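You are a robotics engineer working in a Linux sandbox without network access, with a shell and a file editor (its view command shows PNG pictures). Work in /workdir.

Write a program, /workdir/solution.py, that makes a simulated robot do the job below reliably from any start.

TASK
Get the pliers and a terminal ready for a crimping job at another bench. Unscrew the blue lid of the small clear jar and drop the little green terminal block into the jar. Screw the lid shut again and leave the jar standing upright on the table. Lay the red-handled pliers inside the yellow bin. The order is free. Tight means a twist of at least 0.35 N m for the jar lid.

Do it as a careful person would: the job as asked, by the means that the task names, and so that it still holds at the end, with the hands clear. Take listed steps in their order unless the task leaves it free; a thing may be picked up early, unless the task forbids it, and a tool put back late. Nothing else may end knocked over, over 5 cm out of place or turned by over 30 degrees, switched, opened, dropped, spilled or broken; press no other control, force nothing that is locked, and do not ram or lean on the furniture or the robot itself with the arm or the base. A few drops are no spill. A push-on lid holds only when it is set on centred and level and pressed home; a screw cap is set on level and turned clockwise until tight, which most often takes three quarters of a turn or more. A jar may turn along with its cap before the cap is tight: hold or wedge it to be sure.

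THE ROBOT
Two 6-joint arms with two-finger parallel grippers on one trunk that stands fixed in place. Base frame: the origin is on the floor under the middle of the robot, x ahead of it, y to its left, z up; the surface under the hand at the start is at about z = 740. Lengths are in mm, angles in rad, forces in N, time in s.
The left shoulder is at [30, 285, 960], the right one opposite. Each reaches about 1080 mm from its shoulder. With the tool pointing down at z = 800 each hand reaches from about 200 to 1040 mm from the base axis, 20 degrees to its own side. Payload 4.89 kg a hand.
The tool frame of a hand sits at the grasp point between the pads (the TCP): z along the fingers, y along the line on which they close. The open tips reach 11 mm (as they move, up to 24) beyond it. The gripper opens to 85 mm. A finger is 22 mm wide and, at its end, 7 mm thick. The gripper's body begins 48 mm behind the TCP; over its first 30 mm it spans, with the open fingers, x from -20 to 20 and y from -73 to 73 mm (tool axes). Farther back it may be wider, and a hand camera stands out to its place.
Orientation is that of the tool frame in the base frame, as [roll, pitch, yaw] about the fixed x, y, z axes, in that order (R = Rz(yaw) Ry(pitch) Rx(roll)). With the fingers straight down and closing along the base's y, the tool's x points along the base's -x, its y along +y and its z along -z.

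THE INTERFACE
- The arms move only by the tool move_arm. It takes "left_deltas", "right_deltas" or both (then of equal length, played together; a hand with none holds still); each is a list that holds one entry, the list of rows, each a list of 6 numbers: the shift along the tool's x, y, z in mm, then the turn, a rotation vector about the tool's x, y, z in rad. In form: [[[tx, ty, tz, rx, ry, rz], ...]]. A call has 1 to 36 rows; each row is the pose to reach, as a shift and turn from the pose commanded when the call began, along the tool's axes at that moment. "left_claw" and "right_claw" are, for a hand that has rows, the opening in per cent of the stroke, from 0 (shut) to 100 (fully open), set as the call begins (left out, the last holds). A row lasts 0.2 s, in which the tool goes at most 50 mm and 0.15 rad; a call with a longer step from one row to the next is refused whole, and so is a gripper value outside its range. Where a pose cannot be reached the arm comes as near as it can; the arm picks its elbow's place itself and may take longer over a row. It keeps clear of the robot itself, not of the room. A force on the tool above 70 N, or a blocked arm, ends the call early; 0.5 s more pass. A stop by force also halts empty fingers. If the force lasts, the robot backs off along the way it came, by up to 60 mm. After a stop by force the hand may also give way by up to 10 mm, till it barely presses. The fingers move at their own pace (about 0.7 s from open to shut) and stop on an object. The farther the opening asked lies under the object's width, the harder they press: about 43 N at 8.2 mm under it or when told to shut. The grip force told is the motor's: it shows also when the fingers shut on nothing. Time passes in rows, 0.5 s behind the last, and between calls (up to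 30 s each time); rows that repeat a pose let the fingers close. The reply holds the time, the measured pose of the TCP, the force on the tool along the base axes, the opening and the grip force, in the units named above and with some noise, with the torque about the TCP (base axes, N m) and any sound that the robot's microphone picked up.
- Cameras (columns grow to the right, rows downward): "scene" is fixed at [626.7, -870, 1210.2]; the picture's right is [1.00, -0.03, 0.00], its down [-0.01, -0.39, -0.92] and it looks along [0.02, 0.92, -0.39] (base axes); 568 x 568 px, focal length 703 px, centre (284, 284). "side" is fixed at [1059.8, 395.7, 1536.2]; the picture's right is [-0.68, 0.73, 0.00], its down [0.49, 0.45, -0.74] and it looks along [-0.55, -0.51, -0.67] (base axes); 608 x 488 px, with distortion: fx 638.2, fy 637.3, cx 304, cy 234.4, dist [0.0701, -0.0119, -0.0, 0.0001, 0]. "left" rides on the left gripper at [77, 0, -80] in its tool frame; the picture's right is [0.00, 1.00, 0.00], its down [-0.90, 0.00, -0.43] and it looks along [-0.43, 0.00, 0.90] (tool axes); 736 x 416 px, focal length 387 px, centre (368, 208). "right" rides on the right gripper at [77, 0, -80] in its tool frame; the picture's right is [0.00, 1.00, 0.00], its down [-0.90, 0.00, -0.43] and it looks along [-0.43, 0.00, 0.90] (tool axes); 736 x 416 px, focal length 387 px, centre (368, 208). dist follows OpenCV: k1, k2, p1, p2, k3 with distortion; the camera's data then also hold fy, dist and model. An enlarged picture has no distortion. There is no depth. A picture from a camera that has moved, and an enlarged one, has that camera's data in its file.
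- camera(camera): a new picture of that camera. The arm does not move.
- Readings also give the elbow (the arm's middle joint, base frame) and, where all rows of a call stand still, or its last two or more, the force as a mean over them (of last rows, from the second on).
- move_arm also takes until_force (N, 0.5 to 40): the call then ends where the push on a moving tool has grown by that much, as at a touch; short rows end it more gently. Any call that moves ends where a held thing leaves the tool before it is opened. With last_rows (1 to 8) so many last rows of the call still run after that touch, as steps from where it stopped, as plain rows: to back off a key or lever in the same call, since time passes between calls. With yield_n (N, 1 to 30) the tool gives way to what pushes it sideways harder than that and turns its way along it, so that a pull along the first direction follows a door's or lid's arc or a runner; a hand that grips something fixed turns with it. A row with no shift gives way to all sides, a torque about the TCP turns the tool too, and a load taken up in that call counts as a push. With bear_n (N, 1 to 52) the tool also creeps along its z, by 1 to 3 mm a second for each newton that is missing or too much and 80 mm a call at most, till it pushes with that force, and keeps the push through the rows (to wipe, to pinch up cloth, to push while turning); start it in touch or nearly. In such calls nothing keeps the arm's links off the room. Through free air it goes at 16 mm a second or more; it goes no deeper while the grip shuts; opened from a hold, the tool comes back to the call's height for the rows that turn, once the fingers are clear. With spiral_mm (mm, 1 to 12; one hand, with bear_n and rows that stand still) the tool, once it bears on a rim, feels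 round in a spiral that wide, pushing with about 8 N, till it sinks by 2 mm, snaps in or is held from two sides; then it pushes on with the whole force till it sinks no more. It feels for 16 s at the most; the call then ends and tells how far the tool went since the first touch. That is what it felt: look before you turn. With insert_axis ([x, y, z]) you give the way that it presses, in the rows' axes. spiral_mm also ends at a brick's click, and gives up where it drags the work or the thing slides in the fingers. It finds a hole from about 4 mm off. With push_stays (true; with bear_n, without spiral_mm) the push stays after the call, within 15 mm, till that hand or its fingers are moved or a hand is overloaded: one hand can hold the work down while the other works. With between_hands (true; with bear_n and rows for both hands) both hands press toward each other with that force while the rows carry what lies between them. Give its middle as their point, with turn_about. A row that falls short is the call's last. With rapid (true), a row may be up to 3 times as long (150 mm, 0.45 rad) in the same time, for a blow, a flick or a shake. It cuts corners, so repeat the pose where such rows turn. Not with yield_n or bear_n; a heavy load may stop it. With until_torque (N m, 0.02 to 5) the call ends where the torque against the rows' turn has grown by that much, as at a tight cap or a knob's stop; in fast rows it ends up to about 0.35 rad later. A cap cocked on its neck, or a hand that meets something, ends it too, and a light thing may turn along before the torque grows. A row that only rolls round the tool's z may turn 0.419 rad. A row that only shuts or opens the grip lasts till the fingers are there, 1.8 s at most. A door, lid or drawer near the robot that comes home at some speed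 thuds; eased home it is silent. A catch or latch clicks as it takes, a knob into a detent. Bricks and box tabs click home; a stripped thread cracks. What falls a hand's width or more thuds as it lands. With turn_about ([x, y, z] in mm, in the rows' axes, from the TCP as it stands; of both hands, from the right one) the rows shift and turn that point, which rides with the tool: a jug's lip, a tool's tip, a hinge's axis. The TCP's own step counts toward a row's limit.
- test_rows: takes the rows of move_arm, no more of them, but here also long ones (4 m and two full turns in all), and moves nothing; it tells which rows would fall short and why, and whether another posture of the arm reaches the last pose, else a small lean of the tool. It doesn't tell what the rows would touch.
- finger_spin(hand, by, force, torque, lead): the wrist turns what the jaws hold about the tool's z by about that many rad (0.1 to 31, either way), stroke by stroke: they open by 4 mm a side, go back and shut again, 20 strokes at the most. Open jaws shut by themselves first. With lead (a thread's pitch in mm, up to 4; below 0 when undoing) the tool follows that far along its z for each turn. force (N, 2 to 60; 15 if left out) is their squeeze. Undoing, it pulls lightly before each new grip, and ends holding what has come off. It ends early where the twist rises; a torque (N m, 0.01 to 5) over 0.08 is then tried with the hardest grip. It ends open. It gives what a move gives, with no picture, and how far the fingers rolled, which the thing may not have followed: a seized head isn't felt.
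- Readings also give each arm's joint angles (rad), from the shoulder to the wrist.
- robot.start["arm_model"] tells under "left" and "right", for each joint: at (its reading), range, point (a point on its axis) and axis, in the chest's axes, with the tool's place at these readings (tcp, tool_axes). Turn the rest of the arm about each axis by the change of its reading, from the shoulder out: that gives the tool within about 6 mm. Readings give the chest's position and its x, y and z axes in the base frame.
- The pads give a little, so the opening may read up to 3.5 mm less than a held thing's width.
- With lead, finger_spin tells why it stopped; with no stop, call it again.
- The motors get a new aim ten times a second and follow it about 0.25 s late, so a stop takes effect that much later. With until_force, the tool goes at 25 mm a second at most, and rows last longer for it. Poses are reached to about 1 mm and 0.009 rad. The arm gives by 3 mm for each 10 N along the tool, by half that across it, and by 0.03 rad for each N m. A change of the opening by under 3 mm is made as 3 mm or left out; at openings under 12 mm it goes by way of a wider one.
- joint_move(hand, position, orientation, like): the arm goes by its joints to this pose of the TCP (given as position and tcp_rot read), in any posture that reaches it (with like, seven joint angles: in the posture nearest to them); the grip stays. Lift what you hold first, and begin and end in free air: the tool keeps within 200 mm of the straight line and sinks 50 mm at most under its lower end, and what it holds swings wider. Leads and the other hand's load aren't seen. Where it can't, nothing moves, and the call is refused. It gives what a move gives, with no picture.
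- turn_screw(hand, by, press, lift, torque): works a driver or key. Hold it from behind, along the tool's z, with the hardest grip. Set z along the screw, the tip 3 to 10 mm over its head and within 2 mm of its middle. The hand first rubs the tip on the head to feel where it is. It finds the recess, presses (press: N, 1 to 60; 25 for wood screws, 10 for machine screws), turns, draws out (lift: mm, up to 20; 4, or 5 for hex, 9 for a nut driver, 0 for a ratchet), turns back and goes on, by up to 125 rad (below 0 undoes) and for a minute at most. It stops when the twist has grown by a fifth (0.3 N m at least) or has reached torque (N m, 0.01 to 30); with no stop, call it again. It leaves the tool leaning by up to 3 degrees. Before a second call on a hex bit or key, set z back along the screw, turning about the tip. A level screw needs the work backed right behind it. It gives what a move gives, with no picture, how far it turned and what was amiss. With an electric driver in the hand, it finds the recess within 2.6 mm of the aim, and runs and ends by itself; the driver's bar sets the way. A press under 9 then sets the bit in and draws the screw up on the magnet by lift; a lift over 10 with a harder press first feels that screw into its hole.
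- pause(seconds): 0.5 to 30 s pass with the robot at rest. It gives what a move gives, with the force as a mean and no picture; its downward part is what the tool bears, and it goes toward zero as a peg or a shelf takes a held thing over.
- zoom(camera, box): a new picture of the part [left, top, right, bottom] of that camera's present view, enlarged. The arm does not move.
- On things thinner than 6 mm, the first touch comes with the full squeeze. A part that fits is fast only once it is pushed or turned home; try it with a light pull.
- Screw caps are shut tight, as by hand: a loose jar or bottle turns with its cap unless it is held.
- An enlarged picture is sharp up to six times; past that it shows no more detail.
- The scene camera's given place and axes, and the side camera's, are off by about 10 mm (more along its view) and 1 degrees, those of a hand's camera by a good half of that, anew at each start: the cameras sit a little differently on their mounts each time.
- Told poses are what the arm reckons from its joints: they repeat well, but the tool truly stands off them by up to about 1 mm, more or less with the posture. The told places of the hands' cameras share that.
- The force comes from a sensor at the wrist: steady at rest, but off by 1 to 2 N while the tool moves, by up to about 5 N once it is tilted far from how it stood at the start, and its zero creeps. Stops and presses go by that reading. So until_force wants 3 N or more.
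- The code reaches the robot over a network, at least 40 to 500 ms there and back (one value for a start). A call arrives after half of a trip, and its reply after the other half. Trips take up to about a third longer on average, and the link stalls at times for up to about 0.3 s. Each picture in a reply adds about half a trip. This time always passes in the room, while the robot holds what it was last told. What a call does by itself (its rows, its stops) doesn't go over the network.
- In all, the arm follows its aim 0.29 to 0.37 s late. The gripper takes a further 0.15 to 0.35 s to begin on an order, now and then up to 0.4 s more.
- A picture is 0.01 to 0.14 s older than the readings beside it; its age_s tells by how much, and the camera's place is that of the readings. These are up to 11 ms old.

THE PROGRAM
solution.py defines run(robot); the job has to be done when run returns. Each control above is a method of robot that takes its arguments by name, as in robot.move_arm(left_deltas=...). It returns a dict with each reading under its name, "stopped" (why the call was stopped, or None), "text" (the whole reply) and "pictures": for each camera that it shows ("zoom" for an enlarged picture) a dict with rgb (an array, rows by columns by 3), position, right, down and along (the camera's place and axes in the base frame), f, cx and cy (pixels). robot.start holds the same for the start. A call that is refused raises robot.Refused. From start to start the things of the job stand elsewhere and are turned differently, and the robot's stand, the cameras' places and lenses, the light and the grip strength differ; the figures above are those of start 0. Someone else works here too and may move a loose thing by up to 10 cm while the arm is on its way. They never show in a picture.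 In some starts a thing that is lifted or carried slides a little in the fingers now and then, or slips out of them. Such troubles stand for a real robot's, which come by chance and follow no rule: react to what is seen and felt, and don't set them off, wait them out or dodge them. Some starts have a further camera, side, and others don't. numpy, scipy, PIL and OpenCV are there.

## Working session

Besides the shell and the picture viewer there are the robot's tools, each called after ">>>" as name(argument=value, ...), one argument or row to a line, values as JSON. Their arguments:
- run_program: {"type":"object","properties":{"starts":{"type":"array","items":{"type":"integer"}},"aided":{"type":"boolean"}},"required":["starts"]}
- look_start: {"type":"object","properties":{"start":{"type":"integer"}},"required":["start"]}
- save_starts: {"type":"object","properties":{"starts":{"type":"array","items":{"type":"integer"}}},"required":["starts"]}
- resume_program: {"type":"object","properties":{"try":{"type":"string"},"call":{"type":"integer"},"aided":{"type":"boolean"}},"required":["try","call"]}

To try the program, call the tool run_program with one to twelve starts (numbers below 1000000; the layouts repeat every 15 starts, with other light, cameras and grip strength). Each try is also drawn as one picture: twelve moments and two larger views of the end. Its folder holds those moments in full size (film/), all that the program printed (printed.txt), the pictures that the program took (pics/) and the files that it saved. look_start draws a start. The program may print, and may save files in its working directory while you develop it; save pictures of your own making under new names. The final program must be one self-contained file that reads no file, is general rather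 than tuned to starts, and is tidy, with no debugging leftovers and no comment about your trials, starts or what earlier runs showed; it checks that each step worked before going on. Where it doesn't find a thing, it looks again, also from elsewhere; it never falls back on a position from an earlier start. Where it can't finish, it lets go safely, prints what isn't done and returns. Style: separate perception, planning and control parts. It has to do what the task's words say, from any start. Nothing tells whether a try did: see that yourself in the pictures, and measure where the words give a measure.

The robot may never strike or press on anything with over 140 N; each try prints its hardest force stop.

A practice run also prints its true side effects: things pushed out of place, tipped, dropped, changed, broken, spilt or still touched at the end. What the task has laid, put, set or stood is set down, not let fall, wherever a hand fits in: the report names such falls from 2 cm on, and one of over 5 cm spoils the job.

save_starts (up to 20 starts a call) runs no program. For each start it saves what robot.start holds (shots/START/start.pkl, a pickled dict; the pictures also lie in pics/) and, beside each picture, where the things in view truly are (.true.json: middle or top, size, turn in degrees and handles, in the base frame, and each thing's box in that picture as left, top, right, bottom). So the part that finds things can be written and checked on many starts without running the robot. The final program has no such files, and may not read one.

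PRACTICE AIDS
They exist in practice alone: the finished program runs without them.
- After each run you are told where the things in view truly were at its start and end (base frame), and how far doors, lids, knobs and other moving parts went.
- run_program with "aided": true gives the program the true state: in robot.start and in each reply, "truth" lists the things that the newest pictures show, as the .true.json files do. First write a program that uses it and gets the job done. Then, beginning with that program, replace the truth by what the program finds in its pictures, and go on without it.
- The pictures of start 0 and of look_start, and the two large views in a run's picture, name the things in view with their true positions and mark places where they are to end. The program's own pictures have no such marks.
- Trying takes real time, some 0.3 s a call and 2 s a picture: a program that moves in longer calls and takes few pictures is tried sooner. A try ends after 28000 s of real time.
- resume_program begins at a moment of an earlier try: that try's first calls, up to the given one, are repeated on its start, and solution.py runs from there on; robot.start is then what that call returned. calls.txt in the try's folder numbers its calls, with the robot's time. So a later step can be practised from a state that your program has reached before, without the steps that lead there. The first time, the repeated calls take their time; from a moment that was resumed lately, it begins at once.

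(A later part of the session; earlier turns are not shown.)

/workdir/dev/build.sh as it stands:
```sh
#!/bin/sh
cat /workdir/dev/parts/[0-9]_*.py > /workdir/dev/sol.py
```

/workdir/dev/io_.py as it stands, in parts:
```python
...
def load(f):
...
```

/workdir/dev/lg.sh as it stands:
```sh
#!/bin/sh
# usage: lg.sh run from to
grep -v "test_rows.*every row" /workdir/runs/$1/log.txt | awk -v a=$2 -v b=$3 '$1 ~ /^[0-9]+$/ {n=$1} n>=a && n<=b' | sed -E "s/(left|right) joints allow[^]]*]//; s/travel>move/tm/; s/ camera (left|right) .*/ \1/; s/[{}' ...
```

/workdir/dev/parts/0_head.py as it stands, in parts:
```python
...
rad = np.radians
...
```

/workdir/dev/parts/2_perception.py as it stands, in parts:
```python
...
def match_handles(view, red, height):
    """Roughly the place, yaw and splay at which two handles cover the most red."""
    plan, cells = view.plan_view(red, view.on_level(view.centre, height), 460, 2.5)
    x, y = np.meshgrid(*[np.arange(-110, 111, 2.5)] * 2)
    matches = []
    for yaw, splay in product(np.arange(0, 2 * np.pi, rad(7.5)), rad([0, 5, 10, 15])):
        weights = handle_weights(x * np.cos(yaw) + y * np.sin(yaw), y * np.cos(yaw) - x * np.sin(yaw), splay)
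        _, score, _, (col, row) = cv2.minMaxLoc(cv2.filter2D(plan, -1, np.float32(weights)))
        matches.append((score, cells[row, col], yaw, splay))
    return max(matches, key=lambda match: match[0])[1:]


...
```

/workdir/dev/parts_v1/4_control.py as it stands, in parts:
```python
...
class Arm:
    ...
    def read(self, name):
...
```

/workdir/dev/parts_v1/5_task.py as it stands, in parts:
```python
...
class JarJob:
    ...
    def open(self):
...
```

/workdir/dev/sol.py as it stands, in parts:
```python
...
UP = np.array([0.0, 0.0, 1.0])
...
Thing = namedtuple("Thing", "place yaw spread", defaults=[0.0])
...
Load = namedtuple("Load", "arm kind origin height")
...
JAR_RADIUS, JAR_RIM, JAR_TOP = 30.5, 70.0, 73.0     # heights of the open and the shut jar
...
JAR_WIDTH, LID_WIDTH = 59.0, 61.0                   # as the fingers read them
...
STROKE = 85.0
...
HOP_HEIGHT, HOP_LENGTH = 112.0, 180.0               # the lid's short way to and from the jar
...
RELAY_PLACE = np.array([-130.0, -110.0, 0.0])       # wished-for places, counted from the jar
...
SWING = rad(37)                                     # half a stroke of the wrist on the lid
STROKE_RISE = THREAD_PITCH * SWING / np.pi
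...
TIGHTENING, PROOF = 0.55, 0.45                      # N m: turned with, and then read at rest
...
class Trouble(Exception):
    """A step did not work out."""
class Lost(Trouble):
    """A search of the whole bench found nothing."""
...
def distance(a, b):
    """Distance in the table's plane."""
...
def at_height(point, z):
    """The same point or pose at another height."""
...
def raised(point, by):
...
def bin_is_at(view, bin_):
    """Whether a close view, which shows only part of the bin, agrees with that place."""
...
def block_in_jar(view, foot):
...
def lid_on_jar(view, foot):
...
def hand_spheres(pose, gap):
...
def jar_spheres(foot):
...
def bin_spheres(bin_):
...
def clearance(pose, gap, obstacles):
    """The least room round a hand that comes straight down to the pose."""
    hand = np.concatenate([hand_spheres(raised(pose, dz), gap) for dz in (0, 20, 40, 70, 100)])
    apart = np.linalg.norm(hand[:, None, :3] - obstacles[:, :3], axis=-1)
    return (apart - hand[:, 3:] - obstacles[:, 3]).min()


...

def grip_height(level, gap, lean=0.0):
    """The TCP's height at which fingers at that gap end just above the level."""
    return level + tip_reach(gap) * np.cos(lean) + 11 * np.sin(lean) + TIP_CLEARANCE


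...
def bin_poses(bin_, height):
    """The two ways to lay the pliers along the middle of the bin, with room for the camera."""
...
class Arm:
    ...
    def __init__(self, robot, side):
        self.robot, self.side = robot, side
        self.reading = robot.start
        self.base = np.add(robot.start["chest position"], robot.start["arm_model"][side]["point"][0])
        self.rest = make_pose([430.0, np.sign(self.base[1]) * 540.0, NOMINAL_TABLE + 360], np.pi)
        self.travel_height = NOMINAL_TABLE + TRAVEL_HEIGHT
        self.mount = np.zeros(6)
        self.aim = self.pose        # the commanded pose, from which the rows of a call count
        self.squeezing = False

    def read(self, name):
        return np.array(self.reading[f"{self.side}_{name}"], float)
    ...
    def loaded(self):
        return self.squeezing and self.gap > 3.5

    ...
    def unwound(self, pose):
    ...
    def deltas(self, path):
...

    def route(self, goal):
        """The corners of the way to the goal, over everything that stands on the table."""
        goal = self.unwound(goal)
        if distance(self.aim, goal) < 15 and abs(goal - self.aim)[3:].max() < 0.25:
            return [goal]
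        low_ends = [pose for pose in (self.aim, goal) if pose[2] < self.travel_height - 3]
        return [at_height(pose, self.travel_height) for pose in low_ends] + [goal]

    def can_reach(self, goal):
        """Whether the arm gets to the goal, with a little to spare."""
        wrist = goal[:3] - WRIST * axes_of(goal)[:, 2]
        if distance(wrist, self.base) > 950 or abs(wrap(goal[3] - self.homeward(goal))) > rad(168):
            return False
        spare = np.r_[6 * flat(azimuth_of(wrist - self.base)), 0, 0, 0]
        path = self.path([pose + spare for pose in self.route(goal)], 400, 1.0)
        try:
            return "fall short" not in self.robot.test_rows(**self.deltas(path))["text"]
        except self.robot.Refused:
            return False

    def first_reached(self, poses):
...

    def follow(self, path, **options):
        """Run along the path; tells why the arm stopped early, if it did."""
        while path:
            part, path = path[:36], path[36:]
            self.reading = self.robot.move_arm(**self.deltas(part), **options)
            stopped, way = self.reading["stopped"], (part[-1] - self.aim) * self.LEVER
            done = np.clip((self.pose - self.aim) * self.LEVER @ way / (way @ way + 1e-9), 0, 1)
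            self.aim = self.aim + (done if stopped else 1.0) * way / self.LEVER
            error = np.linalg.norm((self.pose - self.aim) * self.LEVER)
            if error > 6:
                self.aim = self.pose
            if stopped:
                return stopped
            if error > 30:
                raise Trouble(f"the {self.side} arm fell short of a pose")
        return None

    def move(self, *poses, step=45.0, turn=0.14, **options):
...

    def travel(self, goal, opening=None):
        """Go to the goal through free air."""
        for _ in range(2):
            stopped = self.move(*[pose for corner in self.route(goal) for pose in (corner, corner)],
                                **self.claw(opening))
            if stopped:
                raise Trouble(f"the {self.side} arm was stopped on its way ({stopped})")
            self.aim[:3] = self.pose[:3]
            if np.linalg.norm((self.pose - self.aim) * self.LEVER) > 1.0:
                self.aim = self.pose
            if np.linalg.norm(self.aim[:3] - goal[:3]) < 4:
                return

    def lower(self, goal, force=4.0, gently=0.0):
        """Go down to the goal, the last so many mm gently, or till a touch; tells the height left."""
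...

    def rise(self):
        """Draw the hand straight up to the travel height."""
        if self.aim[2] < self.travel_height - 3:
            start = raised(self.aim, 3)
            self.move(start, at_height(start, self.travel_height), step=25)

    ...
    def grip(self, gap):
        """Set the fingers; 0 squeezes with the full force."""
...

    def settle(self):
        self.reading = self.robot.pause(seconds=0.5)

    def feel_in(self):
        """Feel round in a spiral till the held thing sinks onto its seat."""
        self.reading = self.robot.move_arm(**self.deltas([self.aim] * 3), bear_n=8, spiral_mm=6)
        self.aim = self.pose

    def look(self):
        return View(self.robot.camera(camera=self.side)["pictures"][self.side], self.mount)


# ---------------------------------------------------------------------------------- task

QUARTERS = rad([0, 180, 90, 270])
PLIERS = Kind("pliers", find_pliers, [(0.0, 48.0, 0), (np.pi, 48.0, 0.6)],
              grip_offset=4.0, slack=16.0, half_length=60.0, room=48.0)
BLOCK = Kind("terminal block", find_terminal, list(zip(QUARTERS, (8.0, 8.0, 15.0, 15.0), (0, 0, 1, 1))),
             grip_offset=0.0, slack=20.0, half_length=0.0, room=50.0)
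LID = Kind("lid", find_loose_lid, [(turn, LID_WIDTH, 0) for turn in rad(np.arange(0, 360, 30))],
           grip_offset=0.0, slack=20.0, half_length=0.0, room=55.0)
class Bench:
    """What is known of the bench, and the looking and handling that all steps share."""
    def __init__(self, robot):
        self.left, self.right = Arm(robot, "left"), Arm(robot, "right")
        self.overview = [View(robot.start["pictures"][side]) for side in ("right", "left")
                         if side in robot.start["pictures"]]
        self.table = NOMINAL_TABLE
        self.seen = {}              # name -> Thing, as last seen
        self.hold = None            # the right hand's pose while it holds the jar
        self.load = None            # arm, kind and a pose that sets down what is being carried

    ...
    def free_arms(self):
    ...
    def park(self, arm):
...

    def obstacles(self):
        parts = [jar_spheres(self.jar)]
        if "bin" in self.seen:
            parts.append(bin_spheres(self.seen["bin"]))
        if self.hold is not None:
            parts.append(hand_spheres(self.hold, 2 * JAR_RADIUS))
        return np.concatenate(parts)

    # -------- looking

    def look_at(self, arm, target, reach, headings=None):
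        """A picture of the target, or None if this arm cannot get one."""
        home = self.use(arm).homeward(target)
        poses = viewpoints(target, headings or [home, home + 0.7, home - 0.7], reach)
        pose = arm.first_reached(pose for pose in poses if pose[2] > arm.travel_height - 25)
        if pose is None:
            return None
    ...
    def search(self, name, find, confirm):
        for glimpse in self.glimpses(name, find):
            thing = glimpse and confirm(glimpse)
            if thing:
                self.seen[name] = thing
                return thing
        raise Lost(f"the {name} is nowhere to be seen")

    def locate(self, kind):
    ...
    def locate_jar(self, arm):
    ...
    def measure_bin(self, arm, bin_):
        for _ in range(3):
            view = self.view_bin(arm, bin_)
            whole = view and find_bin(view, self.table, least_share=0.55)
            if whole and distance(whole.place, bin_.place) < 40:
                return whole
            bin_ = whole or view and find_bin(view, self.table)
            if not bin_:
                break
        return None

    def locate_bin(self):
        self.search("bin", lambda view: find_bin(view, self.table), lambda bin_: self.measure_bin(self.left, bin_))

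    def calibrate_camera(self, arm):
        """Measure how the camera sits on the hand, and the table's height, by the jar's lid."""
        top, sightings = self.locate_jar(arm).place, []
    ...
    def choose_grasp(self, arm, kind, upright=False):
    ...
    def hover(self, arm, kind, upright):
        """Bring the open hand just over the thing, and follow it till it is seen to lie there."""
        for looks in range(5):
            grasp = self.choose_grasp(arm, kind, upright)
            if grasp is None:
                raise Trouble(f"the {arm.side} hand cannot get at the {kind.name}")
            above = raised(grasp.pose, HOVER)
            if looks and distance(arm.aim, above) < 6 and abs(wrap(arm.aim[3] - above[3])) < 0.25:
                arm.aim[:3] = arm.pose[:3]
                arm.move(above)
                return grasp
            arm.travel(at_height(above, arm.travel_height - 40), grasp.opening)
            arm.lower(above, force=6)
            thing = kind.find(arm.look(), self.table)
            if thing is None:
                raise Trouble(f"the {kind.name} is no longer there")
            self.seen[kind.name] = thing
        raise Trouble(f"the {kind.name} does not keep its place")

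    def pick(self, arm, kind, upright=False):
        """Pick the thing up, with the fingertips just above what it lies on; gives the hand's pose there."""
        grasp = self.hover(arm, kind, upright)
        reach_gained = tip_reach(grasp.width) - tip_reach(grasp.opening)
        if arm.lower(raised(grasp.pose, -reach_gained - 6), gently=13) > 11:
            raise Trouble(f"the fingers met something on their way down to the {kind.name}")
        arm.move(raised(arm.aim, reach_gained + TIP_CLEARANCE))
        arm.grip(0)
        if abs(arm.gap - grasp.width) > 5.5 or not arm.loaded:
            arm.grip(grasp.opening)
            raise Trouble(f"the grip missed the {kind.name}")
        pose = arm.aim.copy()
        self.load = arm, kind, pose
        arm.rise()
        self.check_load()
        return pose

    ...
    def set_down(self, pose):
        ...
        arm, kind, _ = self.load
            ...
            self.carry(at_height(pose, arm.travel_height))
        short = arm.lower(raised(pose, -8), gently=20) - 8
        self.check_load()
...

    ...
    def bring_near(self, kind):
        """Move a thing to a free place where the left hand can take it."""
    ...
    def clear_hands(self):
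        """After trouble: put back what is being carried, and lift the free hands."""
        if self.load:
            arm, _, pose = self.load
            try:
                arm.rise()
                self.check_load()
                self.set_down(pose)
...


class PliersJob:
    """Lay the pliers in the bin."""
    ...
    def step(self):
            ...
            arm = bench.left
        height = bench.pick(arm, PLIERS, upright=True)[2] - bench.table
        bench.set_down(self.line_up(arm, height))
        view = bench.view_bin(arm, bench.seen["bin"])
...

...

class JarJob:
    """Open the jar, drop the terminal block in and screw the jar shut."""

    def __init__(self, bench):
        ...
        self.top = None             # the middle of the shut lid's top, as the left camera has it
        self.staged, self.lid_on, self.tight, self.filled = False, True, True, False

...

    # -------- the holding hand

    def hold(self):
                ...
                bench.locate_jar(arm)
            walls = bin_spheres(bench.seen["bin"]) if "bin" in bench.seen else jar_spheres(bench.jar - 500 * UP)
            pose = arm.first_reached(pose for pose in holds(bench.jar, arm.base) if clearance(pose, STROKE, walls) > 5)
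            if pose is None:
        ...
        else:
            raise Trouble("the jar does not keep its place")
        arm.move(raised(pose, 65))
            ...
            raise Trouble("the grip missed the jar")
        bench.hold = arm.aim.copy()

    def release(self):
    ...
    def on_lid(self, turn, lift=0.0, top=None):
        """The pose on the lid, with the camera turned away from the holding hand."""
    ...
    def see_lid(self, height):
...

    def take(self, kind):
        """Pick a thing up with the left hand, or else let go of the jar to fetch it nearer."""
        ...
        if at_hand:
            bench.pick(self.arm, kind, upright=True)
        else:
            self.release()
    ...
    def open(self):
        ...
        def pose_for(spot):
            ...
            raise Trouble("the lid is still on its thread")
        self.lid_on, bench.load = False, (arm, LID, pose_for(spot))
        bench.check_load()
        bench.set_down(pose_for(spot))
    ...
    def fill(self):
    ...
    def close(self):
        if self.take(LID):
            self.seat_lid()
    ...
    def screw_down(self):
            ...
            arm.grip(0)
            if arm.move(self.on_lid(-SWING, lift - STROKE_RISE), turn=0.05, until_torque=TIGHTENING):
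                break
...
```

```bash
cd /workdir/dev; cat > ed.py <<'E'
H,G,P,L,C,T='0_head.py','1_geometry.py','2_perception.py','3_planning.py','4_control.py','5_task.py'
def sub(f,a,b):
    s=open('/workdir/dev/parts/'+f).read(); assert s.count(a)==1,(f,a,s.count(a)); open('/workdir/dev/parts/'+f,'w').write(s.replace(a,b))
def between(f,a,b,new):
    s=open('/workdir/dev/parts/'+f).read(); assert s.count(a)==1,(f,a,s.count(a)); i=s.index(a); j=s.index(b,i) if b else len(s); open('/workdir/dev/parts/'+f,'w').write(s[:i]+new+s[j:])
E
python3 - <<'E'
from ed import *
sub(P,"height), 460, 2.5)","height), 460, 3.5)")
sub(P,"np.arange(-110, 111, 2.5)","np.arange(-105, 106, 3.5)")
sub(P,"rad([0, 5, 10, 15])","rad([0, 6, 12])")
E
./build.sh; python3 t_pl.py
```

```text
65 (array([ 898. , -104.9,  740. ]), np.float64(-2.8), 0.0) 2.79
81 (array([ 896. , -105.2,  740. ]), np.float64(-2.9), np.float64(0.0)) 2.46
99 (array([ 906.5, -101.7,  740. ]), np.float64(-6.0), np.float64(0.0)) 2.54
115 (array([ 859.2, -100.1,  740. ]), np.float64(-37.1), np.float64(10.9)) 2.8
126 (array([859.1, -99.9, 740. ]), np.float64(-35.9), np.float64(11.0)) 2.84
132 (array([858.5, -99.4, 740. ]), np.float64(-36.0), np.float64(11.2)) 2.85
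135 (array([858.8, -99.7, 740. ]), np.float64(-35.9), np.float64(11.1)) 2.76
139 None 0.0
143 None 2.46
149 (array([858.2, -99.2, 740. ]), np.float64(-36.0), np.float64(11.0)) 2.4
0  -8.0  19.4    0 0.6  19.5  14.9    2 0.5
1  -0.1  25.7    1 1.3   1.0   6.9    1 0.1
2   2.2   6.2    0 0.0       -           
3  -3.5  25.7   -0 1.1       -           
4   0.8  15.4    0 0.5       -           
5   6.4   8.8    2 0.2 -11.3  -4.2    1 0.0
6  -5.0   2.9    1 0.4  -1.4  19.2    2 1.1
7   1.6  13.4   -1 0.0       -           
8  -5.0  10.2    1 0.4       -           
9   4.7   5.7    1 0.0   7.7   0.9   -1 0.3
10   5.5   1.8    1 0.1 -12.8   9.5    2 0.0
11  -0.0   7.9    1 0.0   0.5   6.6    2 0.0
12   9.2   8.5   -1 0.0       -           
13   5.9  12.0   -1 0.1       -           
14  -1.5  10.7    0 0.5       -           
```

```bash
cd /workdir/dev; python3 - <<'E'
from ed import *
# ---- control
sub(C,'''        self.squeezing = False

''','''        self.squeezing = self.slipped = False

''')
sub(C,"return self.squeezing and self.gap > 3.5","return self.squeezing and not self.slipped and self.gap > 3.5")
between(C,"    def route(self, goal):","    def can_reach",'''    def route(self, goal, height=None):
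        """The corners of the way to the goal, over everything that stands on the table."""
        goal, height = self.unwound(goal), height or self.travel_height
        if distance(self.aim, goal) < 15 and abs(goal - self.aim)[3:].max() < 0.25:
            return [goal]
        return [at_height(pose, height) for pose in (self.aim, goal) if pose[2] < height - 3] + [goal]

''')
sub(C,'''            self.reading = self.robot.move_arm(**self.deltas(part), **options)
''','''            self.command(part, **options)
''')
sub(C,'''    def follow(self, path, **options):
''','''    def command(self, rows, **options):
        try:
            self.reading = self.robot.move_arm(**self.deltas(rows), **options)
        except self.robot.Refused as refusal:
            raise Trouble(f"the {self.side} arm refused a move ({refusal})") from refusal
        self.slipped |= "left the tool" in (self.reading["stopped"] or "")

    def follow(self, path, **options):
''')
between(C,"    def travel(self, goal, opening=None):","            if stopped:",'''    def travel(self, goal, opening=None, height=None):
        """Go to the goal through free air."""
        for _ in range(2):
            stopped = self.move(*[pose for corner in self.route(goal, height) for pose in (corner, corner)],
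                                **self.claw(opening))
''')
between(C,"    def rise(self):","    def grip",'''    def rise(self, height=None):
        """Draw the hand straight up to the travel height."""
        height = height or self.travel_height
        if self.aim[2] < height - 3:
            start = raised(self.aim, 3)
            self.move(start, at_height(start, height), step=25)

    def claw(self, gap):
        if gap is None:
            return {}
        self.squeezing, self.slipped = gap == 0, False
        return {f"{self.side}_claw": float(np.clip(100 * gap / STROKE, 0, 100))}

''')
between(C,"    def settle(self):","    def look(self)",'''    def feel_in(self):
        """Feel round in a spiral till the held thing sinks onto its seat."""
        self.command([self.aim] * 3, bear_n=8, spiral_mm=6)
        self.aim = self.pose

    def build_twist(self, twist):
        """Turn on clockwise in small steps; tells whether that twist was then read at rest."""
        for _ in range(10):
            self.follow([self.aim - [0, 0, 0, rad(0.7), 0, 0]] * 4)
            if self.twist >= twist:
                return True
        return False

''')
# ---- bench
sub(T,"self.load = None            # arm, kind and a pose that sets down what is being carried","self.load = None            # what is being carried")
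between(T,"    def obstacles(self):","    # -------- looking",'''    def obstacles(self, jar=True):
        parts = [jar_spheres(self.jar) if jar else np.zeros((0, 4))]
        if "bin" in self.seen:
            parts.append(bin_spheres(self.seen["bin"]))
        if self.hold is not None:
            parts.append(hand_spheres(self.hold, 2 * JAR_RADIUS))
        return np.concatenate(parts)

''')
sub(L,"return (apart - hand[:, 3:] - obstacles[:, 3]).min()","return (apart - hand[:, 3:] - obstacles[:, 3]).min(initial=1000.0)")
sub(T,'raise Lost(f"the {name} is nowhere to be seen")','raise Lost(f"no picture shows the {name}")')
sub(T,'raise Trouble(f"the {kind.name} is no longer there")','raise Trouble(f"the last look does not show the {kind.name}")')
sub(T,'raise Trouble(f"the {kind.name} does not keep its place")','raise Trouble(f"the {kind.name} kept moving")')
between(T,"    def pick(self, arm, kind, upright=False):","        grasp = self.hover",'''    def carry_height(self, arm, start, goal):
        """A short way to or from the jar need only clear its rim, so that nothing can fall far."""
        if goal is not None and distance(start, goal) < HOP_LENGTH:
            ends = [at_height(arm.unwound(pose), self.table + HOP_HEIGHT) for pose in (start, goal)]
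            if all(clearance(pose, LID_WIDTH, self.obstacles(jar=False)) > 5 for pose in np.linspace(*ends, 6)):
                return self.table + HOP_HEIGHT
        return arm.travel_height

    def pick(self, arm, kind, upright=False, hop_to=None):
        """Pick the thing up, with the fingertips just above what it lies on; gives the hand's pose there."""
''')
between(T,"        self.load = arm, kind, pose\n","        short = arm.lower(raised(pose, -8)",'''        self.load = Load(arm, kind, pose, self.carry_height(arm, pose, hop_to))
        arm.rise(self.load.height)
        self.check_load()
        return pose

    def check_load(self):
        arm, kind, _, _ = self.load
        if not arm.loaded:
            self.load, self.seen[kind.name] = None, Thing(at_height(arm.pose[:3], self.table), 0.0)
            raise Trouble(f"the {kind.name} slipped out of the fingers")

    def carry(self, pose):
        try:
            self.load.arm.travel(pose, height=self.load.height)
        finally:
            self.check_load()

    def set_down(self, pose):
        """Lower what is being carried till it rests, and let go."""
        arm, kind, _, height = self.load
        if distance(arm.aim, pose) > 1.5:
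            self.carry(at_height(pose, height))
''')
sub(T,'''            arm, _, pose = self.load
            try:
                arm.rise()
''','''            arm, _, pose, height = self.load
            try:
                arm.rise(height)
''')
# ---- pliers
between(T,"        height = bench.pick(arm, PLIERS, upright=True)[2]","        bench.set_down(self.line_up",'''        if arm is not bench.left:
            bench.seen["bin"] = bench.measure_bin(arm, bench.seen["bin"]) or bench.seen["bin"]
        height = bench.pick(arm, PLIERS, upright=True)[2] - bench.table
''')
between(T,'''        for _ in range(3):
            try:
                bin_ = bench.measure_bin''','class JarJob','''        for _ in range(3):
            pose = arm.first_reached(bin_poses(bench.seen["bin"], height))
            if pose is None:
                raise Trouble("the bin is out of reach")
            bench.carry(at_height(pose, arm.travel_height))
            if bin_is_at(arm.look(), bench.seen["bin"]):
                return pose
            try:
                bench.seen["bin"] = bench.measure_bin(arm, bench.seen["bin"]) or bench.seen["bin"]
            finally:
                bench.check_load()
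        raise Trouble("the bin is not where it was")


''')
# ---- jar
between(T,"        self.staged, self.lid_on, self.tight, self.filled = False","    # -------- the holding hand",'''        self.to_fill, self.staged, self.filled = True, False, False
        self.lid_on, self.tight, self.standing = True, True, True

    @property
    def done(self):
        return self.tight and self.standing and not self.to_fill

    def step(self):
        if self.tight and not self.to_fill:
            self.leave()
        elif self.to_fill and not self.staged:
            self.stage()
        elif self.bench.hold is None:
            self.hold()
        elif self.lid_on:
            self.open()
        elif self.to_fill:
            self.fill()
        else:
            self.close()

    def review(self):
        """See from above whether the lid lies on the held jar, or else the block in it."""
        bench = self.bench
        if bench.hold is None or self.tight:
            return
        view = bench.look_at(self.arm, bench.jar, 290, [bench.hold[3] + turn for turn in (0, 0.7, 1.4)])
        if view:
            self.lid_on = lid_on_jar(view, bench.jar)
            if not self.lid_on and block_in_jar(view, bench.jar):
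                self.to_fill, self.filled = False, True

    def stage(self):
        """Have the block lie on the near side, where the holding arm will not be in the way."""
        bench = self.bench
        near = bench.locate(BLOCK).place[0] < bench.jar[0] + RELAY_PLACE[0] + 15
        if not (near and bench.choose_grasp(self.arm, BLOCK, upright=True)):
            bench.bring_near(BLOCK)
        self.staged = True

    def leave(self):
        """Let go of the shut jar, and see that it stands upright by itself."""
        bench = self.bench
        self.release()
        if abs(bench.locate_jar(bench.right).place[2] - bench.table - JAR_TOP) > 6:
            raise Trouble("the jar does not stand as it should")
        self.standing = True

''')
sub(T,'''            walls = bin_spheres(bench.seen["bin"]) if "bin" in bench.seen else jar_spheres(bench.jar - 500 * UP)
''','''            walls = bench.obstacles(jar=False)
''')
sub(T,'raise Trouble("the jar does not keep its place")','raise Trouble("the jar kept moving")')
sub(T,"        bench.hold = arm.aim.copy()\n","        bench.hold, self.standing = arm.aim.copy(), False\n")
sub(T,"    def take(self, kind):","    def take(self, kind, hop_to=None):")
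sub(T,"            bench.pick(self.arm, kind, upright=True)\n","            bench.pick(self.arm, kind, upright=True, hop_to=hop_to)\n")
sub(T,"        self.lid_on, bench.load = False, (arm, LID, pose_for(spot))\n","""        self.lid_on = False
        bench.load = Load(arm, LID, pose_for(spot), bench.carry_height(arm, arm.aim, pose_for(spot)))
""")
sub(T,"        if self.take(LID):","        if self.take(LID, hop_to=self.on_lid(SWING)):")
between(T,"            if arm.move(self.on_lid(-SWING, lift - STROKE_RISE)",None,'''            resists = arm.move(self.on_lid(-SWING, lift - STROKE_RISE), turn=0.05, until_torque=TIGHTENING)
            if resists and arm.build_twist(PROOF):
                break
        else:
            raise Trouble("the lid does not get tight")
        arm.grip(STROKE)
        arm.move(self.on_lid(-SWING), turn=0.3)
        if self.see_lid(self.top[2])[2] > self.top[2] + 1.8:
            raise Trouble("the lid stands too high")
        self.tight = True
        arm.rise()


def persist(bench, step, finished=lambda: True, review=lambda: None, patience=6):
    """Repeat the step till the work is finished, or till it has met with too much trouble."""
    troubled = False
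    while patience > -3:
        try:
            if troubled:
                bench.clear_hands()
                review()
                troubled = False
            if patience <= 0:
                break
            step()
            if finished():
                return True
            patience -= 0.1
        except Trouble as trouble:
            print(f"Trouble: {trouble}.")
            troubled, patience = True, patience - (3 if isinstance(trouble, Lost) else 1)
    return False


def run(robot):
    bench = Bench(robot)
    pliers, jar = PliersJob(bench), JarJob(bench)
    if all(persist(bench, lambda: bench.calibrate_camera(arm)) for arm in (bench.right, bench.left)):
        persist(bench, pliers.step, lambda: pliers.done)
        if not persist(bench, jar.step, lambda: jar.done, jar.review, patience=12):
            jar.to_fill = False
            persist(bench, jar.step, lambda: jar.done, jar.review, patience=3)
            persist(bench, jar.release, patience=2)
        if not pliers.done:
            persist(bench, pliers.step, lambda: pliers.done, patience=3)
    for arm in bench.free_arms():
        persist(bench, lambda: bench.park(arm), patience=2)

    results = {"the pliers lie in the bin": pliers.done, "the terminal block is in the jar": jar.filled,
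               "the lid is screwed tight": jar.tight, "the jar stands upright": jar.standing}
    for result, reached in results.items():
        print(f"{'Done' if reached else 'NOT DONE'}: {result}.")
''')
E
./build.sh; python3 -c "import sol"; grep -n "slipped\|squeezing" sol.py
```

```text
586:        self.squeezing = self.slipped = False
606:        return self.squeezing and not self.slipped and self.gap > 3.5
657:        self.slipped |= "left the tool" in (self.reading["stopped"] or "")
708:        self.squeezing, self.slipped = gap == 0, False
794:        arm.travel(pose, None if arm.squeezing else STROKE)
933:            raise Trouble(f"the {kind.name} slipped out of the fingers")
999:            if arm.squeezing:
```

>>> run_program(
  starts=[20,25,27,29,34,9],
)

```text
start 20: the program ran to its end; ended at 577 s after 325 calls; force stops 0; side effects: none; picture: runs/012_start20/film.png
truly, at the start (base frame, mm): parts jar middle [650.0, 50.0, 775.0], turned -90.0 degrees; terminal block middle [715.0, -95.0, 745.0], turned -172.0 degrees; pliers middle [807.0, -216.0, 748.0], turned -94.0 degrees; parts bin middle [515.0, 339.0, 802.0], turned -108.0 degrees; claw boom middle [836.0, 288.0, 826.0], turned to -0.0 degrees (shut -25.0, open 50.0); claw turntable middle [841.0, 335.0, 815.0], turned to -0.0 degrees (shut -75.0, open 75.0); claw wrist middle [839.0, 235.0, 815.0], turned to 0.0 degrees (shut -75.0, open 75.0); claw finger middle [825.0, 196.0, 828.0], turned to 17.5 degrees (shut 0.0, open 35.0); jar lid middle [650.0, 50.0, 807.0], turned -90.0 degrees; claw thumb middle [865.0, 196.0, 828.0], turned to 17.5 degrees (shut 0.0, open 35.0); stripboard middle [725.0, -195.0, 748.0], turned -84.0 degrees; servo claw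 rig middle [845.0, 335.0, 765.0], turned -90.0 degrees; servo lead rig plug middle [866.0, 387.0, 762.0], turned -90.0 degrees
truly, at the end (base frame, mm): parts jar middle [649.0, 50.0, 775.0], turned -92.0 degrees; terminal block middle [649.0, 51.0, 749.0], turned 149.0 degrees; pliers middle [507.0, 350.0, 752.0], turned -18.0 degrees; parts bin middle [515.0, 339.0, 802.0], turned -108.0 degrees
truly, parts that move: claw boom turns from -25 (shut) to 50 (open) degrees: -0 at the start, -0 to -0 on the way, -0 at the end; claw turntable turns from -75 (shut) to 75 (open) degrees: -0 at the start, -0 to -0 on the way, -0 at the end; claw wrist turns from -75 (shut) to 75 (open) degrees: 0 at the start, 0 to 0 on the way, 0 at the end; claw finger turns from 0 (shut) to 35 (open) degrees: 17.5 at the start, 17.5 to 17.5 on the way, 17.5 at the end; claw thumb turns from 0 (shut) to 35 (open) degrees: 17.5 at the start, 17.5 to 17.5 on the way, 17.5 at the end; tester slider slides from 0 (shut) to 10 (open) mm: -0 at the start, -0 to -0 on the way, -0 at the end
Trouble: the pliers slipped out of the fingers.
Trouble: the terminal block slipped out of the fingers.
Trouble: the terminal block slipped out of the fingers.
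Done: the pliers lie in the bin.
Done: the terminal block is in the jar.
Done: the lid is screwed tight.
Done: the jar stands upright.

start 25: the program ran to its end; ended at 388 s after 235 calls; force stops 0; side effects: none; picture: runs/012_start25/film.png
truly, at the start (base frame, mm): parts jar middle [650.0, 50.0, 775.0], turned -90.0 degrees; terminal block middle [826.0, -20.0, 745.0], turned 0.0 degrees; pliers middle [820.0, -172.0, 748.0], turned -77.0 degrees; parts bin middle [536.0, 370.0, 802.0], turned -170.0 degrees; jar lid middle [650.0, 50.0, 807.0], turned -90.0 degrees; stripboard middle [725.0, -195.0, 748.0], turned -84.0 degrees
truly, at the end (base frame, mm): parts jar middle [650.0, 50.0, 775.0], turned -90.0 degrees; terminal block middle [826.0, -20.0, 745.0], turned 0.0 degrees; pliers middle [820.0, -172.0, 748.0], turned -77.0 degrees; parts bin middle [536.0, 370.0, 802.0], turned -170.0 degrees
truly, parts that move: claw finger turns from 0 (shut) to 35 (open) degrees: 17.5 at the start, 17.5 to 17.5 on the way, 17.5 at the end; claw thumb turns from 0 (shut) to 35 (open) degrees: 17.5 at the start, 17.5 to 17.5 on the way, 17.5 at the end; claw wrist turns from -75 (shut) to 75 (open) degrees: 0 at the start, 0 to 0 on the way, 0 at the end; claw boom turns from -25 (shut) to 50 (open) degrees: -0 at the start, -0 to -0 on the way, -0 at the end; claw turntable turns from -75 (shut) to 75 (open) degrees: -0 at the start, -0 to -0 on the way, -0 at the end; tester slider slides from 0 (shut) to 10 (open) mm: -0 at the start, -0 to -0 on the way, -0 at the end; claw knob turns from -150 (shut) to 150 (open) degrees: 0 at the start, 0 to 0 on the way, 0 at the end; pan knob turns from -150 (shut) to 150 (open)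 degrees: 0 at the start, 0 to 0 on the way, 0 at the end
Trouble: no picture shows the jar.
Trouble: no picture shows the jar.
NOT DONE: the pliers lie in the bin.
NOT DONE: the terminal block is in the jar.
Done: the lid is screwed tight.
Done: the jar stands upright.

start 27: the program ran to its end; ended at 434 s after 233 calls; force stops 0; side effects: none; picture: runs/012_start27/film.png
truly, at the start (base frame, mm): parts jar middle [650.0, -50.0, 775.0], turned -90.0 degrees; terminal block middle [828.0, -172.0, 745.0], turned 123.0 degrees; pliers middle [642.0, -222.0, 748.0], turned 91.0 degrees; parts bin middle [572.0, 322.0, 802.0], turned 55.0 degrees; jar lid middle [650.0, -50.0, 807.0], turned -90.0 degrees; claw boom middle [836.0, 188.0, 826.0], turned to -0.0 degrees (shut -25.0, open 50.0); stripboard middle [725.0, -295.0, 748.0], turned -84.0 degrees; claw turntable middle [841.0, 235.0, 815.0], turned to -0.0 degrees (shut -75.0, open 75.0)
truly, at the end (base frame, mm): parts jar middle [648.0, -51.0, 775.0], turned -91.0 degrees; terminal block middle [647.0, -51.0, 749.0], turned -37.0 degrees; pliers middle [585.0, 320.0, 752.0], turned 145.0 degrees; parts bin middle [572.0, 322.0, 802.0], turned 55.0 degrees; pan knob middle [724.0, 619.0, 769.0], turned to 0.0 degrees (shut -150.0, open 150.0)
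truly, parts that move: claw boom turns from -25 (shut) to 50 (open) degrees: -0 at the start, -0 to -0 on the way, -0 at the end; claw turntable turns from -75 (shut) to 75 (open) degrees: -0 at the start, -0 to -0 on the way, -0 at the end; claw finger turns from 0 (shut) to 35 (open) degrees: 17.5 at the start, 17.5 to 17.5 on the way, 17.5 at the end; claw thumb turns from 0 (shut) to 35 (open) degrees: 17.5 at the start, 17.5 to 17.5 on the way, 17.5 at the end; claw wrist turns from -75 (shut) to 75 (open) degrees: 0 at the start, 0 to 0 on the way, 0 at the end; claw knob turns from -150 (shut) to 150 (open) degrees: 0 at the start, 0 to 0 on the way, 0 at the end; tilt knob turns from -150 (shut) to 150 (open) degrees: -50 at the start, -50 to -50 on the way, -50 at the end; roll knob turns from -150 (shut) to 150 (open) degrees: -0 at the start, -0 to -0 on the way, -0 at the end
Done: the pliers lie in the bin.
Done: the terminal block is in the jar.
Done: the lid is screwed tight.
Done: the jar stands upright.

start 29: the program ran to its end; ended at 798 s after 442 calls; force stops 0; side effects: none; picture: runs/012_start29/film.png
truly, at the start (base frame, mm): parts jar middle [600.0, 50.0, 775.0], turned -90.0 degrees; terminal block middle [771.0, -15.0, 745.0], turned 179.0 degrees; pliers middle [653.0, -329.0, 748.0], turned -170.0 degrees; parts bin middle [471.0, 516.0, 802.0], turned 122.0 degrees; jar lid middle [600.0, 50.0, 807.0], turned -90.0 degrees; stripboard middle [675.0, -195.0, 748.0], turned -84.0 degrees; claw finger middle [775.0, 196.0, 828.0], turned to 17.5 degrees (shut 0.0, open 35.0); claw boom middle [786.0, 288.0, 826.0], turned to -0.0 degrees (shut -25.0, open 50.0); claw wrist middle [789.0, 235.0, 815.0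], turned to 0.0 degrees (shut -75.0, open 75.0); claw turntable middle [791.0, 335.0, 815.0], turned to -0.0 degrees (shut -75.0, open 75.0); claw thumb middle [815.0, 196.0, 828.0], turned to 17.5 degrees (shut 0.0, open 35.0)
truly, at the end (base frame, mm): parts jar middle [599.0, 50.0, 775.0], turned -91.0 degrees; terminal block middle [598.0, 50.0, 749.0], turned -118.0 degrees; pliers middle [653.0, -329.0, 748.0], turned -170.0 degrees; parts bin middle [471.0, 516.0, 802.0], turned 122.0 degrees; tester slider middle [712.0, -458.0, 764.0], slid to -0.0 (shut 0.0, open 10.0); pan knob middle [674.0, 719.0, 769.0], turned to 0.0 degrees (shut -150.0, open 150.0); roll knob middle [694.0, 694.0, 769.0], turned to -0.0 degrees (shut -150.0, open 150.0)
truly, parts that move: claw finger turns from 0 (shut) to 35 (open) degrees: 17.5 at the start, 17.5 to 17.5 on the way, 17.5 at the end; claw boom turns from -25 (shut) to 50 (open) degrees: -0 at the start, -0 to -0 on the way, -0 at the end; claw wrist turns from -75 (shut) to 75 (open) degrees: 0 at the start, 0 to 0 on the way, 0 at the end; claw turntable turns from -75 (shut) to 75 (open) degrees: -0 at the start, -0 to -0 on the way, -0 at the end; claw thumb turns from 0 (shut) to 35 (open) degrees: 17.5 at the start, 17.5 to 17.5 on the way, 17.5 at the end; pan knob turns from -150 (shut) to 150 (open) degrees: 0 at the start, 0 to 0 on the way, 0 at the end; tester slider slides from 0 (shut) to 10 (open) mm: -0 at the start, -0 to -0 on the way, -0 at the end; claw knob turns from -150 (shut) to 150 (open) degrees: 0 at the start, 0 to 0 on the way, 0 at the end
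Trouble: the fingers met something on their way down to the pliers.
Trouble: the fingers met something on their way down to the pliers.
Trouble: the fingers met something on their way down to the pliers.
Trouble: the fingers met something on their way down to the pliers.
Trouble: the fingers met something on their way down to the pliers.
Trouble: the fingers met something on their way down to the pliers.
Trouble: the terminal block slipped out of the fingers.
Trouble: the terminal block slipped out of the fingers.
Trouble: the fingers met something on their way down to the pliers.
Trouble: the fingers met something on their way down to the pliers.
Trouble: the fingers met something on their way down to the pliers.
NOT DONE: the pliers lie in the bin.
Done: the terminal block is in the jar.
Done: the lid is screwed tight.
Done: the jar stands upright.

start 34: the program ran to its end; ended at 477 s after 260 calls; force stops 0; side effects: none; picture: runs/012_start34/film.png
truly, at the start (base frame, mm): parts jar middle [650.0, 50.0, 775.0], turned -90.0 degrees; terminal block middle [802.0, -74.0, 745.0], turned -71.0 degrees; pliers middle [702.0, -296.0, 748.0], turned 169.0 degrees; parts bin middle [617.0, 271.0, 802.0], turned -59.0 degrees; jar lid middle [650.0, 50.0, 807.0], turned -90.0 degrees; claw boom middle [836.0, 288.0, 826.0], turned to -0.0 degrees (shut -25.0, open 50.0); claw finger middle [825.0, 196.0, 828.0], turned to 17.5 degrees (shut 0.0, open 35.0); claw turntable middle [841.0, 335.0, 815.0], turned to -0.0 degrees (shut -75.0, open 75.0); stripboard middle [725.0, -195.0, 748.0], turned -84.0 degrees; claw wrist middle [839.0, 235.0, 815.0], turned to 0.0 degrees (shut -75.0, open 75.0); claw thumb middle [865.0, 196.0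, 828.0], turned to 17.5 degrees (shut 0.0, open 35.0)
truly, at the end (base frame, mm): parts jar middle [651.0, 50.0, 775.0], turned -92.0 degrees; terminal block middle [650.0, 50.0, 749.0], turned -31.0 degrees; pliers middle [622.0, 283.0, 752.0], turned -148.0 degrees; parts bin middle [617.0, 271.0, 802.0], turned -59.0 degrees
truly, parts that move: claw boom turns from -25 (shut) to 50 (open) degrees: -0 at the start, -0 to -0 on the way, -0 at the end; claw finger turns from 0 (shut) to 35 (open) degrees: 17.5 at the start, 17.5 to 17.5 on the way, 17.5 at the end; claw turntable turns from -75 (shut) to 75 (open) degrees: -0 at the start, -0 to -0 on the way, -0 at the end; claw wrist turns from -75 (shut) to 75 (open) degrees: 0 at the start, 0 to 0 on the way, 0 at the end; claw thumb turns from 0 (shut) to 35 (open) degrees: 17.5 at the start, 17.5 to 17.5 on the way, 17.5 at the end; tester slider slides from 0 (shut) to 10 (open) mm: -0 at the start, -0 to -0 on the way, -0 at the end; heater switch turns from -12 (shut) to 12 (open) degrees: -12 at the start, -12 to -12 on the way, -12 at the end
Trouble: the pliers slipped out of the fingers.
Done: the pliers lie in the bin.
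Done: the terminal block is in the jar.
Done: the lid is screwed tight.
Done: the jar stands upright.

start 9: the program ran to its end; ended at 556 s after 287 calls; force stops 0; side effects: none; picture: runs/012_start9/film.png
truly, at the start (base frame, mm): parts jar middle [700.0, 50.0, 775.0], turned -90.0 degrees; terminal block middle [896.0, -20.0, 745.0], turned 106.0 degrees; pliers middle [894.0, -113.0, 748.0], turned -3.0 degrees; parts bin middle [650.0, 274.0, 802.0], turned 68.0 degrees; jar lid middle [700.0, 50.0, 807.0], turned -90.0 degrees; stripboard middle [775.0, -195.0, 748.0], turned -84.0 degrees; claw boom middle [886.0, 288.0, 826.0], turned to -0.0 degrees (shut -25.0, open 50.0)
truly, at the end (base frame, mm): parts jar middle [701.0, 49.0, 775.0], turned -92.0 degrees; terminal block middle [698.0, 50.0, 749.0], turned 147.0 degrees; pliers middle [658.0, 261.0, 752.0], turned 157.0 degrees; parts bin middle [650.0, 274.0, 802.0], turned 68.0 degrees
truly, parts that move: claw boom turns from -25 (shut) to 50 (open) degrees: -0 at the start, -0 to -0 on the way, -0 at the end; claw finger turns from 0 (shut) to 35 (open) degrees: 17.5 at the start, 17.5 to 17.5 on the way, 17.5 at the end; claw thumb turns from 0 (shut) to 35 (open) degrees: 17.5 at the start, 17.5 to 17.5 on the way, 17.5 at the end; claw wrist turns from -75 (shut) to 75 (open) degrees: 0 at the start, 0 to 0 on the way, 0 at the end; claw turntable turns from -75 (shut) to 75 (open) degrees: -0 at the start, -0 to -0 on the way, -0 at the end
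Trouble: the pliers slipped out of the fingers.
Done: the pliers lie in the bin.
Done: the terminal block is in the jar.
Done: the lid is screwed tight.
Done: the jar stands upright.
```

```bash
cd /workdir; dev/lg.sh 012_start25 0 22 150 | grep -v "fall short"; ls runs/012_start25/pics | head -8; cd dev; python3 mont.py a.png 2 736 ../runs/012_start25/pics/000_right.png ../runs/012_start25/pics/000_left.png $(ls ../runs/012_start25/pics/*_right.png | sed -n 2,3p)
```

```text
 = find_lid ([651.83, 57.3 ,820.01]),yaw=0.0,spread=0.0)
1 park>travel>command left t=2.6 [430.3,540.1,1099.7] h=-179.9 l=0.0 F=[0.3,-0.1,0.4] T=[0.03,0.07,0.01] gap=85.1 
4 look_at>travel>command right right_claw: 100.0 t=7.2 [661.6,108.4,966.6] h=-101.0 l=21.9 F=[-0.5,-0.1,-0.3] T=[0.01,-0.05,0.04] gap=85.1 
5 confirm>look_at>look right
 = find_lid ([645.93, 55.83,825.17]),yaw=0.0,spread=0.0)
7 calibrate_camera>travel>command right t=12.0 [627.8,55.4,1061.4] h=-179.9 l=0.1 F=[-0.4,0.4,-0.3] T=[-0.04,-0.05,0.01] gap=85.1 
8 calibrate_camera>look right
10 calibrate_camera>travel>command right t=17.0 [780.3,-3.9,956.1] h=100.1 l=25.1 F=[0.2,0.7,0.4] T=[-0.15,0.04,0.02] gap=85.1 
11 calibrate_camera>look right
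13 calibrate_camera>travel>command right t=20.5 [508.6,72.8,988.5] h=100.2 l=14.9 F=[-0.4,0.0,-0.1] T=[0.01,-0.03,0.02] gap=85.1 
14 calibrate_camera>look right
16 calibrate_camera>travel>command right t=24.9 [637.6,60.7,921.8] h=149.8 l=5.0 F=[-0.2,0.4,0.2] T=[-0.09,-0.01,0.01] gap=85.1 
17 calibrate_camera>look right
20 calibrate_camera>travel>command right t=31.0 [508.5,38.8,987.0] h=-100.1 l=14.9 F=[0.1,0.4,0.0] T=[-0.07,0.05,0.01] gap=85.1 
21 calibrate_camera>look right
000_left.json
000_left.png
000_right.json
000_right.png
000_scene.json
000_scene.png
000_side.json
000_side.png
```

View /workdir/dev/a.png

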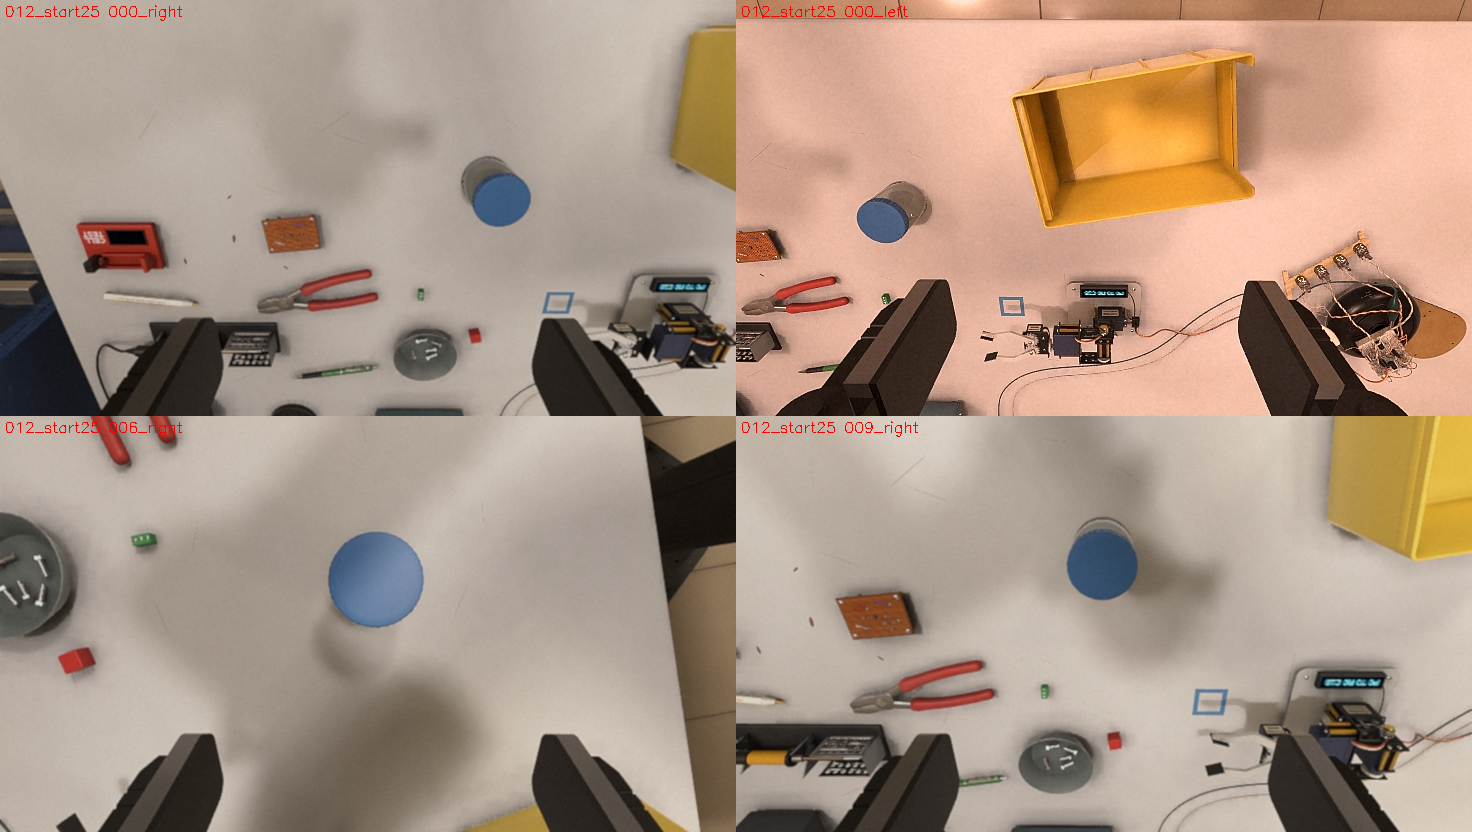

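>>> save_starts(
  starts=[1000,1001,1002,1003,1004,1005,1006,1007,1008,1009,1010,1011,1012,1013,1014,1015,1016,1017,1018,1019],
)

```text
shots/1000: start.pkl, pics/000_scene.true.json, pics/000_right.true.json, pics/000_left.true.json, pics/000_side.true.json
shots/1001: start.pkl, pics/000_scene.true.json, pics/000_right.true.json, pics/000_left.true.json, pics/000_side.true.json
shots/1002: start.pkl, pics/000_scene.true.json, pics/000_right.true.json, pics/000_left.true.json, pics/000_side.true.json
shots/1003: start.pkl, pics/000_scene.true.json, pics/000_right.true.json, pics/000_left.true.json, pics/000_side.true.json
shots/1004: start.pkl, pics/000_scene.true.json, pics/000_right.true.json, pics/000_left.true.json, pics/000_side.true.json
shots/1005: start.pkl, pics/000_scene.true.json, pics/000_right.true.json, pics/000_left.true.json, pics/000_side.true.json
shots/1006: start.pkl, pics/000_scene.true.json, pics/000_right.true.json, pics/000_left.true.json, pics/000_side.true.json
shots/1007: start.pkl, pics/000_scene.true.json, pics/000_right.true.json, pics/000_left.true.json, pics/000_side.true.json
shots/1008: start.pkl, pics/000_scene.true.json, pics/000_right.true.json, pics/000_left.true.json, pics/000_side.true.json
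shots/1009: start.pkl, pics/000_scene.true.json, pics/000_right.true.json, pics/000_left.true.json, pics/000_side.true.json
shots/1010: start.pkl, pics/000_scene.true.json, pics/000_right.true.json, pics/000_left.true.json, pics/000_side.true.json
shots/1011: start.pkl, pics/000_scene.true.json, pics/000_right.true.json, pics/000_left.true.json, pics/000_side.true.json
shots/1012: start.pkl, pics/000_scene.true.json, pics/000_right.true.json, pics/000_left.true.json, pics/000_side.true.json
shots/1013: start.pkl, pics/000_scene.true.json, pics/000_right.true.json, pics/000_left.true.json, pics/000_side.true.json
shots/1014: start.pkl, pics/000_scene.true.json, pics/000_right.true.json, pics/000_left.true.json, pics/000_side.true.json
shots/1015: start.pkl, pics/000_scene.true.json, pics/000_right.true.json, pics/000_left.true.json, pics/000_side.true.json
shots/1016: start.pkl, pics/000_scene.true.json, pics/000_right.true.json, pics/000_left.true.json, pics/000_side.true.json
shots/1017: start.pkl, pics/000_scene.true.json, pics/000_right.true.json, pics/000_left.true.json, pics/000_side.true.json
shots/1018: start.pkl, pics/000_scene.true.json, pics/000_right.true.json, pics/000_left.true.json, pics/000_side.true.json
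shots/1019: start.pkl, pics/000_scene.true.json, pics/000_right.true.json, pics/000_left.true.json, pics/000_side.true.json
```

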